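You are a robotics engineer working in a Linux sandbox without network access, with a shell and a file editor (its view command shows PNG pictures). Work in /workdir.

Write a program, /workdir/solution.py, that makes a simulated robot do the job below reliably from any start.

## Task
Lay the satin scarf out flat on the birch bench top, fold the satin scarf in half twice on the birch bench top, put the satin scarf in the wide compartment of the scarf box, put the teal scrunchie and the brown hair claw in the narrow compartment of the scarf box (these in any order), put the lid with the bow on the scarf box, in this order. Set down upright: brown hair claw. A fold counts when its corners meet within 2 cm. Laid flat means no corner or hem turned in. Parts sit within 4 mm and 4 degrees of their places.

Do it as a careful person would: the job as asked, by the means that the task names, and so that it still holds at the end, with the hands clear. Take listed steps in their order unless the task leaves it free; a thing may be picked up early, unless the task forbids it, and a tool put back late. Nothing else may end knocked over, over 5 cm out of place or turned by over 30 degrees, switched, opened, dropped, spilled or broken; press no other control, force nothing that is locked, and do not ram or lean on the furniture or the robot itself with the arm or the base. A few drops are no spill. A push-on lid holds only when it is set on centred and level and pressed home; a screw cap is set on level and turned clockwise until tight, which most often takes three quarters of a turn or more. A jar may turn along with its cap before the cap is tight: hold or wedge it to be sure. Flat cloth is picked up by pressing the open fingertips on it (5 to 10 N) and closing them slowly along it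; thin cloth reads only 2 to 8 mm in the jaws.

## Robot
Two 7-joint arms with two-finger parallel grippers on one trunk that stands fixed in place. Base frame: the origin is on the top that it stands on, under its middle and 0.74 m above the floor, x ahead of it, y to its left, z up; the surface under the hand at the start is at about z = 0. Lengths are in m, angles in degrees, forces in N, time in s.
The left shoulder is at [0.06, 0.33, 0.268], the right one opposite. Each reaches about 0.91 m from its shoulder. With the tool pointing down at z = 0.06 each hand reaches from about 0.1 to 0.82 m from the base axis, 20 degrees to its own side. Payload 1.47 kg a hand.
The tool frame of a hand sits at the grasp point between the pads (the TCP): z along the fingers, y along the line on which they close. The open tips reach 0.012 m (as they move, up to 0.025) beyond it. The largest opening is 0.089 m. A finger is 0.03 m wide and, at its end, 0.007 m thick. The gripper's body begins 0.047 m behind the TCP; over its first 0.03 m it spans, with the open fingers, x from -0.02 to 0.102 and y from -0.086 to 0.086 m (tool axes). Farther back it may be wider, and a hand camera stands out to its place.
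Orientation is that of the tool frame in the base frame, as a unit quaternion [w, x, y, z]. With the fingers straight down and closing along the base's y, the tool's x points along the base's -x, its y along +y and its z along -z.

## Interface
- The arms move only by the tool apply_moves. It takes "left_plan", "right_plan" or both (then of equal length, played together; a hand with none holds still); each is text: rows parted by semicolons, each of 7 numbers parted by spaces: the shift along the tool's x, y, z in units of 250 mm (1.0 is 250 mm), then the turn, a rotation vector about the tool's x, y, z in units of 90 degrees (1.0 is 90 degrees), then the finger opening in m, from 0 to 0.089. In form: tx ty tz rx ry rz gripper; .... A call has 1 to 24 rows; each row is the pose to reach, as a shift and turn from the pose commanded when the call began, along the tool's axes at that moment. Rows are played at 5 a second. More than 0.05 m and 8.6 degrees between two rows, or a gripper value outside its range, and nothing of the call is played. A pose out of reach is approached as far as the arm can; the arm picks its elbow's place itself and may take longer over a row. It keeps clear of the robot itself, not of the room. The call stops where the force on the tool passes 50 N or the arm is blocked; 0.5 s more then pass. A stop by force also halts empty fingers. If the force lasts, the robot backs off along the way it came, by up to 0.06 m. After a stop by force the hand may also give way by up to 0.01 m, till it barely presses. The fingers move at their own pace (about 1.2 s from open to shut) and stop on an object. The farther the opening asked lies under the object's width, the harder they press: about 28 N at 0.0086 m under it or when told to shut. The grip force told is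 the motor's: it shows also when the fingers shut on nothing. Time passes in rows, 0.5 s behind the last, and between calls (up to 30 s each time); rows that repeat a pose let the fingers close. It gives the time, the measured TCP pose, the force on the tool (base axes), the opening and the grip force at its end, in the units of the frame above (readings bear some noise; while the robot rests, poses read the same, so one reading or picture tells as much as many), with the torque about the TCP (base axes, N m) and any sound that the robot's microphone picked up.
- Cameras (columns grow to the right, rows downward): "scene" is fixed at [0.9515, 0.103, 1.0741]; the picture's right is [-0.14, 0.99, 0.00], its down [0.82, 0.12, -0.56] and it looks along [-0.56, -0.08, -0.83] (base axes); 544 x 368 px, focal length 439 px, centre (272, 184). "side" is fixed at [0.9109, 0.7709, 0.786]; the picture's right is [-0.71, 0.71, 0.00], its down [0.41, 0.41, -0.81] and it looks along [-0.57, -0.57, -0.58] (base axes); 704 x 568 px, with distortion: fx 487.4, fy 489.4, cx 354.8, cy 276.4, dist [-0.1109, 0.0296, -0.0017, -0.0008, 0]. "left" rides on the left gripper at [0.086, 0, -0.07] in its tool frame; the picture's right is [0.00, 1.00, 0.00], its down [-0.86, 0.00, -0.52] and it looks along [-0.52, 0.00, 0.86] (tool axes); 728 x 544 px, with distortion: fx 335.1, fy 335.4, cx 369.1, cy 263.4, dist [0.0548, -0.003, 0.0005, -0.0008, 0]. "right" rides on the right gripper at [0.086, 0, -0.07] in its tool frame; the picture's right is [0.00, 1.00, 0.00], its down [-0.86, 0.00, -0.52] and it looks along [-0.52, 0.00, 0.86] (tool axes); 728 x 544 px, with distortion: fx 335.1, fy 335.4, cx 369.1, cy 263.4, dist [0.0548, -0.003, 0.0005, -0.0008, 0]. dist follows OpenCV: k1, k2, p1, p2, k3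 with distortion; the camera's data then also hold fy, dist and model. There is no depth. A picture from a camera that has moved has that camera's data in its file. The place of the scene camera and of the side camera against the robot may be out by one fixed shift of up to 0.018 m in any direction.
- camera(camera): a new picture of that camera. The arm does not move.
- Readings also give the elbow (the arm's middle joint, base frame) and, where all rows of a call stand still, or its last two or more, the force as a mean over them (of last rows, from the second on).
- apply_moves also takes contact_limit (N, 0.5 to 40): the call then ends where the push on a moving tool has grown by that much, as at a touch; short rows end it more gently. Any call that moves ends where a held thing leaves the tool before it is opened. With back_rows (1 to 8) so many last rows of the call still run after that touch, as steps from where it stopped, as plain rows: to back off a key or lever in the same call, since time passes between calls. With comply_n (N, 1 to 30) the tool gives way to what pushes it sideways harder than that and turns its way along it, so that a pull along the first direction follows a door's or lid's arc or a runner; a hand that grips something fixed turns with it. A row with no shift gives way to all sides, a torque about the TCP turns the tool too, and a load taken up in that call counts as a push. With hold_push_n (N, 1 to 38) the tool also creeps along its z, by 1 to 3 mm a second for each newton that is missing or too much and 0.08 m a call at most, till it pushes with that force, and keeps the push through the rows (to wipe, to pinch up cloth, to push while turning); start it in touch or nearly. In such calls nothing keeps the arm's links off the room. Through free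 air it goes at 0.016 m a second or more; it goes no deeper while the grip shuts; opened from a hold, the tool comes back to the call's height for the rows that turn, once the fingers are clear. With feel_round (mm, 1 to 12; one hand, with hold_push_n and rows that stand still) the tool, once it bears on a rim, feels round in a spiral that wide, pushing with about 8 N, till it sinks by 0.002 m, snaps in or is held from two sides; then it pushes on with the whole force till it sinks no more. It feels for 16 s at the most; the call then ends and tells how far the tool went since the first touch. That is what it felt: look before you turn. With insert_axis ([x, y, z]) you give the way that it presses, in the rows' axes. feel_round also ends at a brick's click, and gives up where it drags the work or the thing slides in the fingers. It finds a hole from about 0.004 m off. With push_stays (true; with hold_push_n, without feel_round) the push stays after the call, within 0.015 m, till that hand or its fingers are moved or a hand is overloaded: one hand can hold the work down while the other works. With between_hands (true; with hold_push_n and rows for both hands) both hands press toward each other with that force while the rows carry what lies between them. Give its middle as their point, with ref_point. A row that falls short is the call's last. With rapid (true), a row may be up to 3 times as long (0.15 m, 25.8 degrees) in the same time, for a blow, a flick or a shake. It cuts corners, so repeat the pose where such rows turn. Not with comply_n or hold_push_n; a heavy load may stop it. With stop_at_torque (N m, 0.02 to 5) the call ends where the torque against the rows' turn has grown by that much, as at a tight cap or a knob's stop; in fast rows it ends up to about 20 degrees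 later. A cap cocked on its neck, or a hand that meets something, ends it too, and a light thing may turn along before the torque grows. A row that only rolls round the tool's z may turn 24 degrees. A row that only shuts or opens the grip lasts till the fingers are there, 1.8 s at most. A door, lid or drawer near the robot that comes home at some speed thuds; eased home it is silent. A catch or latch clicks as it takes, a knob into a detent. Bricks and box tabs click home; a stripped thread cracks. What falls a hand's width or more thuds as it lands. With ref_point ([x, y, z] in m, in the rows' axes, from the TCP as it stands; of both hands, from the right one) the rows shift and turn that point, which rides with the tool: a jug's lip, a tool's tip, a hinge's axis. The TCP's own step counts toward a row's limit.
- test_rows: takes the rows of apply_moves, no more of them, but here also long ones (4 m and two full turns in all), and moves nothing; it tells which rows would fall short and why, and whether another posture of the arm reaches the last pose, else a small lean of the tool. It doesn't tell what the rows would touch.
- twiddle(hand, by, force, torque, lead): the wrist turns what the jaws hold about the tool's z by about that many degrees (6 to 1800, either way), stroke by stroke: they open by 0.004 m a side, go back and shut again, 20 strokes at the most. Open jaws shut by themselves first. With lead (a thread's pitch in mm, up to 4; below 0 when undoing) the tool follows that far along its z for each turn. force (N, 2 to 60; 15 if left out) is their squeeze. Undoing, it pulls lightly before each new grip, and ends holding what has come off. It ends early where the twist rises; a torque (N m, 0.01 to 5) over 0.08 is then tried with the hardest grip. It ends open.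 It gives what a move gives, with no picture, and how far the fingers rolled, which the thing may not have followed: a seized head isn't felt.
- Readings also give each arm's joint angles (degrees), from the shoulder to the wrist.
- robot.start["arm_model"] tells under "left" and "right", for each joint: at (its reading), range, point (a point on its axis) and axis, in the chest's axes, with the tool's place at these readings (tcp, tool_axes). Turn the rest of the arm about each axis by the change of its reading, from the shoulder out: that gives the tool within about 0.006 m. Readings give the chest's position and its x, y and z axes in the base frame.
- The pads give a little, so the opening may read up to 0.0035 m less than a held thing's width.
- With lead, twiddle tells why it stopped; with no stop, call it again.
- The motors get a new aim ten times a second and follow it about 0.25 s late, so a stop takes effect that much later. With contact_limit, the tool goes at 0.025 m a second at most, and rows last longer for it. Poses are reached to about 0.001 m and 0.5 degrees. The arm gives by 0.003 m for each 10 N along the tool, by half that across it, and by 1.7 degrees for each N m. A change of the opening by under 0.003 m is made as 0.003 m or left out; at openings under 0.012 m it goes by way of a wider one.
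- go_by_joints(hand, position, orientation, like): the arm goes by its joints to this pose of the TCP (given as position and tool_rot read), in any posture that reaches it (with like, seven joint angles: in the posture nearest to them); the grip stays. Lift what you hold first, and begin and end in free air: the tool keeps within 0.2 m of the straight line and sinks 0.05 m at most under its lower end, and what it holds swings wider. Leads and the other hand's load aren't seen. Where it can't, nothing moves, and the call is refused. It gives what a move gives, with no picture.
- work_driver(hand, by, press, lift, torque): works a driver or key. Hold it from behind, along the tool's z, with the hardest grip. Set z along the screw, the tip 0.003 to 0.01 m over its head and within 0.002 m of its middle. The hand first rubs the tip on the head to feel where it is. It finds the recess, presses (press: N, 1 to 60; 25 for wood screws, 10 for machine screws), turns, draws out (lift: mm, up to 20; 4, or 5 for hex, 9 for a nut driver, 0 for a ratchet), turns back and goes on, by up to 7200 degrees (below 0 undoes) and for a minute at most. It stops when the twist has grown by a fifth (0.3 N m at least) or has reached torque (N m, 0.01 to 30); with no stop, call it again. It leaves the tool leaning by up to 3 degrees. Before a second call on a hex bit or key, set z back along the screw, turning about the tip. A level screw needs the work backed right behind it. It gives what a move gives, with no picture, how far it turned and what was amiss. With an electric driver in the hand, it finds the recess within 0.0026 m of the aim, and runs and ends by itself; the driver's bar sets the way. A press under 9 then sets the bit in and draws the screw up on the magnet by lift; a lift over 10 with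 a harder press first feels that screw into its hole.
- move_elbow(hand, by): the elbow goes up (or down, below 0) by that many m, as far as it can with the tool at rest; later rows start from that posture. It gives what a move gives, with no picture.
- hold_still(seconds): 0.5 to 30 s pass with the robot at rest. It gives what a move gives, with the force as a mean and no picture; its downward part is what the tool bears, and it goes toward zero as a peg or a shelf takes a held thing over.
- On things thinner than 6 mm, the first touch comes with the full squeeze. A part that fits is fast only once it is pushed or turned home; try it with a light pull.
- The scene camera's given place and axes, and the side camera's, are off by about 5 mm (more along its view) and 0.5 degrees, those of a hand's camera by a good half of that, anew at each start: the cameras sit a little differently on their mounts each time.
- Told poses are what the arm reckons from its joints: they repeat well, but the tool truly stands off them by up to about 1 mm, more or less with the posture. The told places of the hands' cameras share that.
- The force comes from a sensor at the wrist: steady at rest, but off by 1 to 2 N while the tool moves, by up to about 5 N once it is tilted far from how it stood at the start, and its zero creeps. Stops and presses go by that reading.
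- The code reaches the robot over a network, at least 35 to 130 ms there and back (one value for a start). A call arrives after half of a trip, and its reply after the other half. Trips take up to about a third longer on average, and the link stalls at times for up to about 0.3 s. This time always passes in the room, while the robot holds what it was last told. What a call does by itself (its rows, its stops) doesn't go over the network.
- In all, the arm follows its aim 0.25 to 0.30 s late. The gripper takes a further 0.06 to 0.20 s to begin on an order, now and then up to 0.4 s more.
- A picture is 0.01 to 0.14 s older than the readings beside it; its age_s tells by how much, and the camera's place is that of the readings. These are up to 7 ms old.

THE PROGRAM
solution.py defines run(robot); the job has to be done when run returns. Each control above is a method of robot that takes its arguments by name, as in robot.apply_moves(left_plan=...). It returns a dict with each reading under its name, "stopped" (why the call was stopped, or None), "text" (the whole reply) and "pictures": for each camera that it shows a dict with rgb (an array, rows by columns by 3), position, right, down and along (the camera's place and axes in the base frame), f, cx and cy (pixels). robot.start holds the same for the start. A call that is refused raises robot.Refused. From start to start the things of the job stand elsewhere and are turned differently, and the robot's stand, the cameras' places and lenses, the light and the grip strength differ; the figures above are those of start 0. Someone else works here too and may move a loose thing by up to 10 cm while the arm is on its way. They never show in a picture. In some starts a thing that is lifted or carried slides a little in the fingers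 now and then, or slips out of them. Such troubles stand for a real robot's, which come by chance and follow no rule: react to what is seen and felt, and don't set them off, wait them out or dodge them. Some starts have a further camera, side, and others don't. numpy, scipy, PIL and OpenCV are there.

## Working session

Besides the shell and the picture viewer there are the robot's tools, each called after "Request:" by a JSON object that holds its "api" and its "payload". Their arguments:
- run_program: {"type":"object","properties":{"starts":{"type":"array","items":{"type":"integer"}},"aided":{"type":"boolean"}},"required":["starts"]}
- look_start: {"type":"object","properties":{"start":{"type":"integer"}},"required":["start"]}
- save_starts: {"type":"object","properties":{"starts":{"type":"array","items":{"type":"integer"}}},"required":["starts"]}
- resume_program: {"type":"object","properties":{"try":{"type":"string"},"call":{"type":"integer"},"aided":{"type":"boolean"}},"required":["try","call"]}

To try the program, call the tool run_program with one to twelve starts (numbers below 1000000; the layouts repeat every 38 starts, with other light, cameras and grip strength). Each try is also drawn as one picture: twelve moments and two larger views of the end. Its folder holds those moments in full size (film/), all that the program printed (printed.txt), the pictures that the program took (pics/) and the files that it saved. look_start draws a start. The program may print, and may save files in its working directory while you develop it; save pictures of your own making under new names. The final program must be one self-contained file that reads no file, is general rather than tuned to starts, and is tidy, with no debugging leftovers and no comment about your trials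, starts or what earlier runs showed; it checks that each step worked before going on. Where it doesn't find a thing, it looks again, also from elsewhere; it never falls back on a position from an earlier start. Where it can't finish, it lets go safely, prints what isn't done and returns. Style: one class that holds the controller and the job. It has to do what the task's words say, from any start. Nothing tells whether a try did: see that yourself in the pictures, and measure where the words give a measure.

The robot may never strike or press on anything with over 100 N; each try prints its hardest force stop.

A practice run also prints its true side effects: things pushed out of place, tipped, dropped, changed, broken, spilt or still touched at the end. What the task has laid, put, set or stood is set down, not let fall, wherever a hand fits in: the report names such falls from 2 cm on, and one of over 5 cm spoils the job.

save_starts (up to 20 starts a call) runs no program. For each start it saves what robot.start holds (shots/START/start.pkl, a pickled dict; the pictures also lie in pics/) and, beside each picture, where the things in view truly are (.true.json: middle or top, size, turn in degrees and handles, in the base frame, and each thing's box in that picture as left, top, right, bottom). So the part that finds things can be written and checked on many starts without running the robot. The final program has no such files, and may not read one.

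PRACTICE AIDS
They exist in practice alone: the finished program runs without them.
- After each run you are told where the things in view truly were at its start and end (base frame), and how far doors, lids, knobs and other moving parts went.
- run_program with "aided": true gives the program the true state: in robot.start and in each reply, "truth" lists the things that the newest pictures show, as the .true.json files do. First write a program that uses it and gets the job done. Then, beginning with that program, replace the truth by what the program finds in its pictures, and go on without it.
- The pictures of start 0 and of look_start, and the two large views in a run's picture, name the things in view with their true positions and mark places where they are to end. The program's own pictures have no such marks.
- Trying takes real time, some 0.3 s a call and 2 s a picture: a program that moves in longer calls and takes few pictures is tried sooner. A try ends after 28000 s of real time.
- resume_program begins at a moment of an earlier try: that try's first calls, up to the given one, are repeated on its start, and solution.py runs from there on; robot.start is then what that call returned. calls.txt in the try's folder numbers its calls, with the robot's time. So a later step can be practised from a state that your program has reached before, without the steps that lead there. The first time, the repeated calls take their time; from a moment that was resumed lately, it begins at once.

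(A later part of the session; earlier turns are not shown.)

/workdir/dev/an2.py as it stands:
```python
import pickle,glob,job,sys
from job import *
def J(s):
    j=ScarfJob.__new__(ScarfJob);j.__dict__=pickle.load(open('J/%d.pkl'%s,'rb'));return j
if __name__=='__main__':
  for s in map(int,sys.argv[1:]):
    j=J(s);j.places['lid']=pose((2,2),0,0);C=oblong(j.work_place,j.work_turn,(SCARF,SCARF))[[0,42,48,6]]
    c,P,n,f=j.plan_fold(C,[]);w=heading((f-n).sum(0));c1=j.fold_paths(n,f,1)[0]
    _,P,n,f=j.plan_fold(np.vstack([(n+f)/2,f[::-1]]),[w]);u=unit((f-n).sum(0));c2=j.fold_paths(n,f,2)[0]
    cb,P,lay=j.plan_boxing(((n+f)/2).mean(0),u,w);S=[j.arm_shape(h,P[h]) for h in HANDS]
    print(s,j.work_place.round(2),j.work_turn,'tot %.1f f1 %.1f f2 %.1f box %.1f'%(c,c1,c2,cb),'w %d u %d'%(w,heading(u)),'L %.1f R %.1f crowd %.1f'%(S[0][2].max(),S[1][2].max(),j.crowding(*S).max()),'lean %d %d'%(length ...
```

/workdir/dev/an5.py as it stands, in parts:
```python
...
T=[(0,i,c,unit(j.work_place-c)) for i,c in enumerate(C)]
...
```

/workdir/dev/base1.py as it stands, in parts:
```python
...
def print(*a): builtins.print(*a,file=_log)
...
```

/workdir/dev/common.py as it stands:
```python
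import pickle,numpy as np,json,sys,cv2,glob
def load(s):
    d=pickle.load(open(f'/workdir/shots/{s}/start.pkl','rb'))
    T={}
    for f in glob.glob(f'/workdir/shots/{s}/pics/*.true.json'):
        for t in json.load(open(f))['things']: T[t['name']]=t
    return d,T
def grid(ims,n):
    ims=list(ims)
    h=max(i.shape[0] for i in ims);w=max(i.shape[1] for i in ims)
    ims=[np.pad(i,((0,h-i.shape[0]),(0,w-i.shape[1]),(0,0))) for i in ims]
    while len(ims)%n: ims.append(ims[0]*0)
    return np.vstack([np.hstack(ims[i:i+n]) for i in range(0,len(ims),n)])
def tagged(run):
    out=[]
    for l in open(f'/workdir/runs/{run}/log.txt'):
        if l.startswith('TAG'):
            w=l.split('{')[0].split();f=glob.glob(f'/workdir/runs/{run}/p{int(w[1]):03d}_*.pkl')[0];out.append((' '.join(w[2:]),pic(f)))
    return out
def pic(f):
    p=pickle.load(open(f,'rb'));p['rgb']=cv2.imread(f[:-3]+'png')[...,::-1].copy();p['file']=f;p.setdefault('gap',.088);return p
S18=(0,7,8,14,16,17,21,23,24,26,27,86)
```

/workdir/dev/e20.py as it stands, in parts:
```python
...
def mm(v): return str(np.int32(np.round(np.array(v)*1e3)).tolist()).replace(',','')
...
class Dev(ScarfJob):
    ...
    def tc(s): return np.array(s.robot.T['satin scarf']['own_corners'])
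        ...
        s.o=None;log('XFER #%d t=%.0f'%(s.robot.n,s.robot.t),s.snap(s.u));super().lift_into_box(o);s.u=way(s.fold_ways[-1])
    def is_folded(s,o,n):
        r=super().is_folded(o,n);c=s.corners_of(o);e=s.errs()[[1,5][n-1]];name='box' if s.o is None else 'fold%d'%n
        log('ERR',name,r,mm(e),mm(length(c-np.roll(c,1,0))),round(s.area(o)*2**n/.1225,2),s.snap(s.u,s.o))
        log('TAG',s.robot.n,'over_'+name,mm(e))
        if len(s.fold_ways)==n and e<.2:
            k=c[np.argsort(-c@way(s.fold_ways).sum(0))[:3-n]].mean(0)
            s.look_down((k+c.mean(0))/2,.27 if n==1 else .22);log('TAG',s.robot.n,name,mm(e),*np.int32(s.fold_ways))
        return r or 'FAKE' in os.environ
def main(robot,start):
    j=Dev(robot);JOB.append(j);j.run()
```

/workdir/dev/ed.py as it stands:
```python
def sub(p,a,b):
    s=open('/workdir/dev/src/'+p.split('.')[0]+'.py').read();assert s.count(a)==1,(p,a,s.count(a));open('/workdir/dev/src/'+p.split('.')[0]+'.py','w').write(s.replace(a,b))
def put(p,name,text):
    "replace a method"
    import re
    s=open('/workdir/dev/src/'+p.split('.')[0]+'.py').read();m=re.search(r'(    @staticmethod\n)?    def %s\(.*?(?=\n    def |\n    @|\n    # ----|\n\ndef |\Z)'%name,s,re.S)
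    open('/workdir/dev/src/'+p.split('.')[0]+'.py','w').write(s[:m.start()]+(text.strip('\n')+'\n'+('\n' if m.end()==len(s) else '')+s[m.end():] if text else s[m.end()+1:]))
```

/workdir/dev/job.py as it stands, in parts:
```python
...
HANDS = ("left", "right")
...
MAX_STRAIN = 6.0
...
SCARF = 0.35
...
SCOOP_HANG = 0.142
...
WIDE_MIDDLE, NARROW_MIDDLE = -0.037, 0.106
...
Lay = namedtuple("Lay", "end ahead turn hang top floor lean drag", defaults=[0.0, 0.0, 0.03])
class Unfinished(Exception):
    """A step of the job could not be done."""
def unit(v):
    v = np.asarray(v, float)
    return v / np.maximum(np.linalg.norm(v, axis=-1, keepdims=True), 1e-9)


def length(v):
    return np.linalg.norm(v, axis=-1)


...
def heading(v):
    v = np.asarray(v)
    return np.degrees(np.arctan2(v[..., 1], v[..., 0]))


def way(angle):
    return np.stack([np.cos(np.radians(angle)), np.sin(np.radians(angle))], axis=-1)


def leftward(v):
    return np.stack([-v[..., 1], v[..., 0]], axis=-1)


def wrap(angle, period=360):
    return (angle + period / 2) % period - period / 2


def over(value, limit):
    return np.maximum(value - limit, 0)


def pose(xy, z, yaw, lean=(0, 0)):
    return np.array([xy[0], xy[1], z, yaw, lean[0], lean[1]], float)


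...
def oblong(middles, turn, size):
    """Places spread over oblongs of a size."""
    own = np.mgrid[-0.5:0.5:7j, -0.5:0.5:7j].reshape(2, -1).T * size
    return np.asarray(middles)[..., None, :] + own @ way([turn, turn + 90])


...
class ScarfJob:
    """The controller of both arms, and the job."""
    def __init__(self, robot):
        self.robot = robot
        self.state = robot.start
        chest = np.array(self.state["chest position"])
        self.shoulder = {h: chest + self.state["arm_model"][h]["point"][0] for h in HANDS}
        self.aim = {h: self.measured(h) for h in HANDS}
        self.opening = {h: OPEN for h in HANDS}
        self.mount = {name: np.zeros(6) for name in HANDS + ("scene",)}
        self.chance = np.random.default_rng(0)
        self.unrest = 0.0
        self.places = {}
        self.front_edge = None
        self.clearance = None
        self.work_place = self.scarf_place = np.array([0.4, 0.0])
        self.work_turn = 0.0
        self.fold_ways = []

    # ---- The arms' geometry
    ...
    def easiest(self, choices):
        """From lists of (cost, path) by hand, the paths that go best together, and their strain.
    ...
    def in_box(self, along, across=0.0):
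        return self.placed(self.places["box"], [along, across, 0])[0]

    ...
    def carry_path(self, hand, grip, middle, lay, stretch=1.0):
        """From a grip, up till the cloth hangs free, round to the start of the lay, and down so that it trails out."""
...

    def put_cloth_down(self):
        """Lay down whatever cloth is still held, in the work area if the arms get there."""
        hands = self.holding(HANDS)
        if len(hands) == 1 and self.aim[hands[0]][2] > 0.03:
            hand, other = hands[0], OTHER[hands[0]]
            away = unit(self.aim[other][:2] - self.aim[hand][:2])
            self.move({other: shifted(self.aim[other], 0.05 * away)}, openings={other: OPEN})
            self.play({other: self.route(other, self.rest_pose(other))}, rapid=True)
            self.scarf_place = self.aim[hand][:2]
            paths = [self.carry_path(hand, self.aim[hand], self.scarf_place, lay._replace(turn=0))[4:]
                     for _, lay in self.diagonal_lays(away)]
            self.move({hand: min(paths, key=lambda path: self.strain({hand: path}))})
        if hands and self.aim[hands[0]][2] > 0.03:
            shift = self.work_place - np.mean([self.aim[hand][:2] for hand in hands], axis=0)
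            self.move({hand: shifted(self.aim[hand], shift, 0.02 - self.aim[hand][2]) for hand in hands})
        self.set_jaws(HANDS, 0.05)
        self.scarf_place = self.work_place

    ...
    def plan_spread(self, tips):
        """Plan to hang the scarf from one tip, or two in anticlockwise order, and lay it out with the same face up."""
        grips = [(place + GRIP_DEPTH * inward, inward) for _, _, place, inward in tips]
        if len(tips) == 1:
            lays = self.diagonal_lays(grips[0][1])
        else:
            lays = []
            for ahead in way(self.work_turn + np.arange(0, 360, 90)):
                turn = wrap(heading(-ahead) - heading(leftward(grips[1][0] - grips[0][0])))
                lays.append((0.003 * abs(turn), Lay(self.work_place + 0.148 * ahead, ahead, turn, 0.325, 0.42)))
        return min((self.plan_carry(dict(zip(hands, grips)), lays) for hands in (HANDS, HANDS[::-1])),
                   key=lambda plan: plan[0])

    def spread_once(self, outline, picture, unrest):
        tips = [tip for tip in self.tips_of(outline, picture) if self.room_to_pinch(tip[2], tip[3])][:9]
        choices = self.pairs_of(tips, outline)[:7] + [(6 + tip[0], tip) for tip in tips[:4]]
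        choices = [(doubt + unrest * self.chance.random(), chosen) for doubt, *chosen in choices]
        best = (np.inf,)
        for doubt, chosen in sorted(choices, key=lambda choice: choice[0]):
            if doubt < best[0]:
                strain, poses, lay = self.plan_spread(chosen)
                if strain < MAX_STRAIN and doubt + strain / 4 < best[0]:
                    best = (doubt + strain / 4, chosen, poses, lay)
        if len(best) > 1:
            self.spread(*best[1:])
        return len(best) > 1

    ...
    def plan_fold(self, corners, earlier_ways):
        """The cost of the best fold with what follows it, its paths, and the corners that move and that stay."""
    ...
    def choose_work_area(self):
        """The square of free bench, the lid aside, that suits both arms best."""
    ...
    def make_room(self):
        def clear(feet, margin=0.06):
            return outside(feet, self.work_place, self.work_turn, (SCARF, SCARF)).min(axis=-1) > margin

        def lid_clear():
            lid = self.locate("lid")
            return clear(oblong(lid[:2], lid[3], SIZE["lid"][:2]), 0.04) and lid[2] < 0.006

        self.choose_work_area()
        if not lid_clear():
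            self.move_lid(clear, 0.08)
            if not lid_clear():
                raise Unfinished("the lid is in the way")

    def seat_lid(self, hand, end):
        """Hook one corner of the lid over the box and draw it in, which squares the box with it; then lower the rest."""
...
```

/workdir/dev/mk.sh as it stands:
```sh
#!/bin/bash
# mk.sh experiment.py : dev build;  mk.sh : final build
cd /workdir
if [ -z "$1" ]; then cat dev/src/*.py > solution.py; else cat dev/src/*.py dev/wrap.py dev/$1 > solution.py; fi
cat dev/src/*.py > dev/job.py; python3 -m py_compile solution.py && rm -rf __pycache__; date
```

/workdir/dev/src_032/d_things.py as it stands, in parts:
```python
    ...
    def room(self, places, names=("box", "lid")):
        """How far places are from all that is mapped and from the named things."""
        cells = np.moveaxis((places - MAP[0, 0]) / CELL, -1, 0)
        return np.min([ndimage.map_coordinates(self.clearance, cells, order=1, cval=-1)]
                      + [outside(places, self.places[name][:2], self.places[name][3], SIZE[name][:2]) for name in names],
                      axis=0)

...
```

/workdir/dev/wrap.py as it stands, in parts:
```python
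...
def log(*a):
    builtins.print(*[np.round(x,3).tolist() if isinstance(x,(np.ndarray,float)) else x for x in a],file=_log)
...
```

```bash
cd /workdir/dev; pkill -f an5.py; grep -n -A12 'def room' src/d_things.py; python3 - <<'E'
from ed import *
sub('f_cloth','''    def put_cloth_down(self):''','''    def square_lay(self, side):
        """The lay that trails the scarf from a whole hem toward one side of the work area, set so as to ease the arms."""
        lays = []
        for turn, shift in itertools.product(side + np.array([0, -12, 12]), [(0, 0), *way(side + np.arange(0, 360, 90))]):
            middle = self.work_place + 0.03 * np.array(shift)
            lay = Lay(middle + 0.148 * way(turn), way(turn), 0, 0.325, 0.42)
            grips = [pose(lay.end + 0.15 * way(turn + aside), 0, turn - aside / 2) for aside in (90, -90)]
            strain = min(self.easiest({hand: [(0, self.carry_path(hand, grip, lay.end, lay)[7:])]
                                       for hand, grip in zip(hands, grips)})[0] for hands in (HANDS, HANDS[::-1]))
            cramped = over(0.03, self.room(oblong(middle, turn, (SCARF, SCARF))).min())
            lays.append((strain + 0.25 * abs(turn - side) + 3 * length(shift) + 400 * cramped, lay))
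        return min(lays, key=lambda entry: entry[0])[1]

    def put_cloth_down(self):''')
sub('f_cloth','''            for ahead in way(self.work_turn + np.arange(0, 360, 90)):
                turn = wrap(heading(-ahead) - heading(leftward(grips[1][0] - grips[0][0])))
                lays.append((0.003 * abs(turn), Lay(self.work_place + 0.148 * ahead, ahead, turn, 0.325, 0.42)))
''','''            for lay in self.square_lays:
                turn = wrap(heading(-lay.ahead) - heading(leftward(grips[1][0] - grips[0][0])))
                lays.append((0.003 * abs(turn), lay._replace(turn=turn)))
''')
sub('f_cloth','''                if strain < MAX_STRAIN and doubt + strain / 4 < best[0]:
                    best = (doubt + strain / 4, chosen, poses, lay)
''','''                cost = doubt + strain / 4 + over(strain, MAX_STRAIN) / 2
                if strain < 2 * MAX_STRAIN and cost < best[0]:
                    best = (cost, chosen, poses, lay)
''')
sub('h_job','''                raise Unfinished("the lid is in the way")
''','''                raise Unfinished("the lid is in the way")
        self.square_lays = [self.square_lay(self.work_turn + side) for side in range(0, 360, 90)]
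''')
sub('a_head','''        self.fold_ways = []
''','''        self.square_lays = []
        self.fold_ways = []
''')
E
./mk.sh e20.py; cat > an7.py <<'E'
from an2 import *
import time
for s in map(int,sys.argv[1:]):
  j=J(s);j.places['lid']=pose((2,2),0,0);j.choose_work_area();j.scarf_place=j.work_place;t=time.process_time()
  j.square_lays=[j.square_lay(j.work_turn+a) for a in range(0,360,90)];t=time.process_time()-t
  C=oblong(j.work_place,j.work_turn,(SCARF,SCARF))[[0,42,48,6]];T=[(0,i,c,unit(j.work_place-c)) for i,c in enumerate(C)]
  print(s,j.work_place.round(2),j.work_turn,'fold %.1f cpu %.1f'%(j.plan_fold(C,[])[0],t))
  for i in range(4):
    st,P,lay=j.plan_spread([T[i],T[(i+1)%4]]);m=lay.end-.148*lay.ahead;Q=oblong(m,heading(lay.ahead),(SCARF,SCARF))
    print('    %.1f'%st,'ahead %.0f'%heading(lay.ahead),((m-j.work_place)*100).round(),'room %.3f fold %.1f'%(j.room(Q).min(),j.plan_fold(Q[[0,42,48,6]],[])[0]))
E
python3 an7.py 8 31 0 > o7.txt & python3 an7.py 23 34 17; wait; cat o7.txt
```

```text
195:    def room(self, places, names=("box", "lid")):
196-        """How far places are from all that is mapped and from the named things."""
197-        cells = np.moveaxis((places - MAP[0, 0]) / CELL, -1, 0)
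198-        return np.min([ndimage.map_coordinates(self.clearance, cells, order=1, cval=-1)]
199-                      + [outside(places, self.places[name][:2], self.places[name][3], SIZE[name][:2]) for name in names],
200-                      axis=0)
201-
202-    def survey(self):
203-        self.find_front_edge([self.picture("scene")])
204-        pictures = list(self.look_round())
205-        for name, picture in itertools.product(("box", "lid", "claw", "scrunchie"), pictures[1::2] + pictures[::2]):
206-            if name not in self.places:
207-                self.spot(name, picture)
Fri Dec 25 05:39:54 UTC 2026
23 [0.3  0.04] -45 fold 14.9 cpu 0.2
    12.6 ahead -135 [0. 0.] room 0.049 fold 14.9
    2.3 ahead 57 [2. 2.] room 0.019 fold 15.2
    1.5 ahead 57 [2. 2.] room 0.019 fold 15.2
    14.0 ahead 135 [0. 0.] room 0.049 fold 14.9
34 [ 0.32 -0.1 ] -45 fold 25.6 cpu 0.2
    13.5 ahead -135 [0. 0.] room 0.037 fold 25.6
    7.9 ahead 33 [2. 2.] room 0.005 fold 25.0
    7.5 ahead 33 [2. 2.] room 0.005 fold 25.0
    3.3 ahead 135 [0. 0.] room 0.037 fold 25.6
17 [ 0.35 -0.07] -45 fold 14.2 cpu 0.2
    3.1 ahead -135 [0. 0.] room 0.030 fold 14.2
    1.1 ahead -45 [0. 0.] room 0.030 fold 14.2
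    2.0 ahead -45 [0. 0.] room 0.030 fold 14.2
    0.9 ahead 135 [0. 0.] room 0.030 fold 14.2
8 [ 0.4  -0.18] -15 fold 15.6 cpu 0.2
    14.8 ahead -93 [0. 0.] room 0.024 fold 17.1
    1.7 ahead -93 [0. 0.] room 0.024 fold 17.1
    1.9 ahead -93 [0. 0.] room 0.024 fold 17.1
    25.9 ahead 165 [0. 0.] room 0.046 fold 15.6
31 [ 0.4  -0.15] -15 fold 12.5 cpu 0.2
    10.8 ahead -93 [0. 0.] room 0.030 fold 11.5
    1.8 ahead -93 [0. 0.] room 0.030 fold 11.5
    2.0 ahead -93 [0. 0.] room 0.030 fold 11.5
    25.7 ahead 165 [0. 0.] room 0.035 fold 12.5
0 [ 0.41 -0.16] 0 fold 14.6 cpu 0.2
    24.8 ahead -90 [0. 0.] room 0.054 fold 14.6
    1.6 ahead -90 [0. 0.] room 0.054 fold 14.6
    1.9 ahead 180 [0. 0.] room 0.054 fold 14.6
    2.5 ahead 180 [0. 0.] room 0.054 fold 14.6
```

```bash
cd /workdir/dev; sed -n '1,9p;25,43p' e20.py
```

```text
JOB=[];MAXWALL=2820
def mm(v): return str(np.int32(np.round(np.array(v)*1e3)).tolist()).replace(',','')
def say(*a): log(*a);builtins.print(*a,end='; ')
class Dev(ScarfJob):
    mode=0;I=np.arange(4);u=way(0);o=None
    def tc(s): return np.array(s.robot.T['satin scarf']['own_corners'])
    def errs(s): return np.sort([length(a-b) for a,b in itertools.combinations(s.tc(),2)])
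    def corner_offsets(s,h,c,o,i):
        r=super().corner_offsets(h,c,o,i);log('OFF','o'+mm(r@s.u)+mm(r@leftward(s.u)),s.snap(s.u,s.o) if i>.03 else '');return r
    def fold_over(s,corners,layers):
        c,P,near,far=s.plan_fold(corners,s.fold_ways[:layers-1]);s.u=u=unit((far-near).sum(0));C=s.tc()[:,:2];s.o=far.mean(0);C=C-C.mean(0);top=C@u<0
        if layers==1: s.I=np.argsort(2*(C@leftward(u)>0)+~top);s.tops=top
        else: s.I=np.argsort(2*~top+(s.tops==top))
        log('FOLD',layers,'dz 0','t=%.0f #%d'%(s.robot.t,s.robot.n),int(heading(u)),'%.1f'%c,s.snap(u,s.o));s.mode=layers
        s.plan_fold=lambda *a:(c,P,near,far)
        try: super().fold_over(corners,layers)
        finally: s.mode=0;del s.plan_fold
    def plough(s,poses,inward,layers):
        r=super().plough(poses,inward,layers);log('HELD',*['%.1f'%(s.gap(h)*1e3) for h in poses]);return r
    def play(s,rows,openings=None,**k):
        if openings and np.size(openings.get('left',0))==8 and list(rows)==['left'] and s.o is None and len(s.fold_ways)==2: s.picture('left');log('TAG',s.robot.n,'under');log('SNAP under',s.snap(s.u))
        return super().play(rows,openings,**k)
    def scoop(s,*a):
        r=super().scoop(*a);s.picture('left');log('TAG',s.robot.n,'held');log('SNAP held',r,'%.1f'%(s.gap('left')*1e3),s.snap(s.u));return r
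    def lift_into_box(s,o):
        s.o=None;log('XFER #%d t=%.0f'%(s.robot.n,s.robot.t),s.snap(s.u));super().lift_into_box(o);s.u=way(s.fold_ways[-1])
```

```bash
cd /workdir/dev; python3 - <<'E'
s=open('e20.py').read()
s=s.replace('MAXWALL=2820','MAXWALL=1720')
s=s.replace("        if len(s.fold_ways)==n and e<.2:","        log('ERR z',mm(s.tc()[s.I,2]),'at',mm([(c.mean(0)-s.in_box(WIDE_MIDDLE))@v for v in (s.u,leftward(s.u))]) if name=='box' else '')\n        if name=='box' and len(s.fold_ways)==n and e<.2:")
s=s.replace("def main(robot,start):\n","""    assist=False
    def pairs_of(s,tips,outline):
        P=ScarfJob.pairs_of(tips,outline)
        if not s.assist: return P
        C=s.tc()[:,:2];R=[]
        for d,a,b in P:
            da,db=length(C-a[2]),length(C-b[2])
            ok=any(da[i]<.015 and min(db[i-1],db[(i+1)%4])<.015 for i in range(4))
            R.append((d*.4 if ok else d+1,a,b))
        return sorted(R,key=lambda p:p[0])
    def spread(s,tips,poses,lay): log('NOTE sp%d/%d'%(len(tips),heading(lay.ahead)));super().spread(tips,poses,lay)
    def steps(s): return super().steps()[:3]
def main(robot,start):
    global SCOOP_HANG
    if start in (764,787,791,781,774): SCOOP_HANG=.149
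    Dev.assist=start in (768,791,773,781,783,784)
""")
open('e21.py','w').write(s)
E
./mk.sh e21.py; FAKE=1 timeout 100 python3 fake.py 0 2>&1 | tail -5 | cut -c1-400; find . /tmp -maxdepth 3 -name log.txt -mmin -2 | head -1 | xargs -I{} grep -E '^(STEP|CRASH|ERR|NOTE|END)' {} | tail -12 | cut -c1-150
```

```text
STEP survey None t=15 STEP make_room None t=30 flat? 0.28 NOTE sp2/180 flat? 1.0 FOLD 1 dz 0 t=63 #49 91 15.3 [-350 0 -351 -1][-175 -175 175 175] NOTE behind z[0 0 0 0] NOTE behind z[0 0 0 0] ERR fold1 True 0 [176 351 174 350] 1.0 [-263 -263 -263 -263][-175 175 -175 175] ERR z [0 0 0 0] at  FOLD 2 dz 0 t=89 #71 1 15.4 [-350 -350 0 0][-88 -88 -87 -87] NOTE behind z[0 0 0 0] NOTE behind z[0 0 0 0] E
crash
STEP make_room None t=30
NOTE sp2/180
NOTE behind z[0 0 0 0]
NOTE behind z[0 0 0 0]
ERR fold1 True 0 [176 351 174 350] 1.0 [-263 -263 -263 -263][-175 175 -175 175]
ERR z [0 0 0 0] at 
NOTE behind z[0 0 0 0]
NOTE behind z[0 0 0 0]
ERR fold2 True 0 [176 178 177 176] 1.0 [-263 -263 -263 -263][-87 -87 -87 -87]
ERR z [0 0 0 0] at 
CRASH Traceback (most recent call last):
END t=150 wall=6
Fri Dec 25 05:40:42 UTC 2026find: ‘/tmp/bash_tool_bdd67458-8afc-4481-9d0a-d9ec9b4d60a2’: Permission denied
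```

```bash
cd /workdir/dev; sed -i 's/def is_folded(s,o,n):/def is_folded(s,o,n,slack=0.):/; s/r=super().is_folded(o,n);/r=super().is_folded(o,n,slack);/' e21.py; ./mk.sh e21.py; FAKE=1 timeout 100 python3 fake.py 0 2>&1 | tail -5 | cut -c400-1200
```

```text
ERR fold2 True 0 [176 178 177 176] 1.0 [-263 -263 -263 -263][-87 -87 -87 -87] ERR z [0 0 0 0] at  XFER #94 t=116 [0 0 0 0][0 0 0 0] ERR box True 0 [176 175 176 177] 1.0 [0 0 0 0][0 0 0 0] ERR z [0 0 0 0] at [0 0] STEP box_scarf None t=151 END t=153 wall=7 

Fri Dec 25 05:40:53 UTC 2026
```

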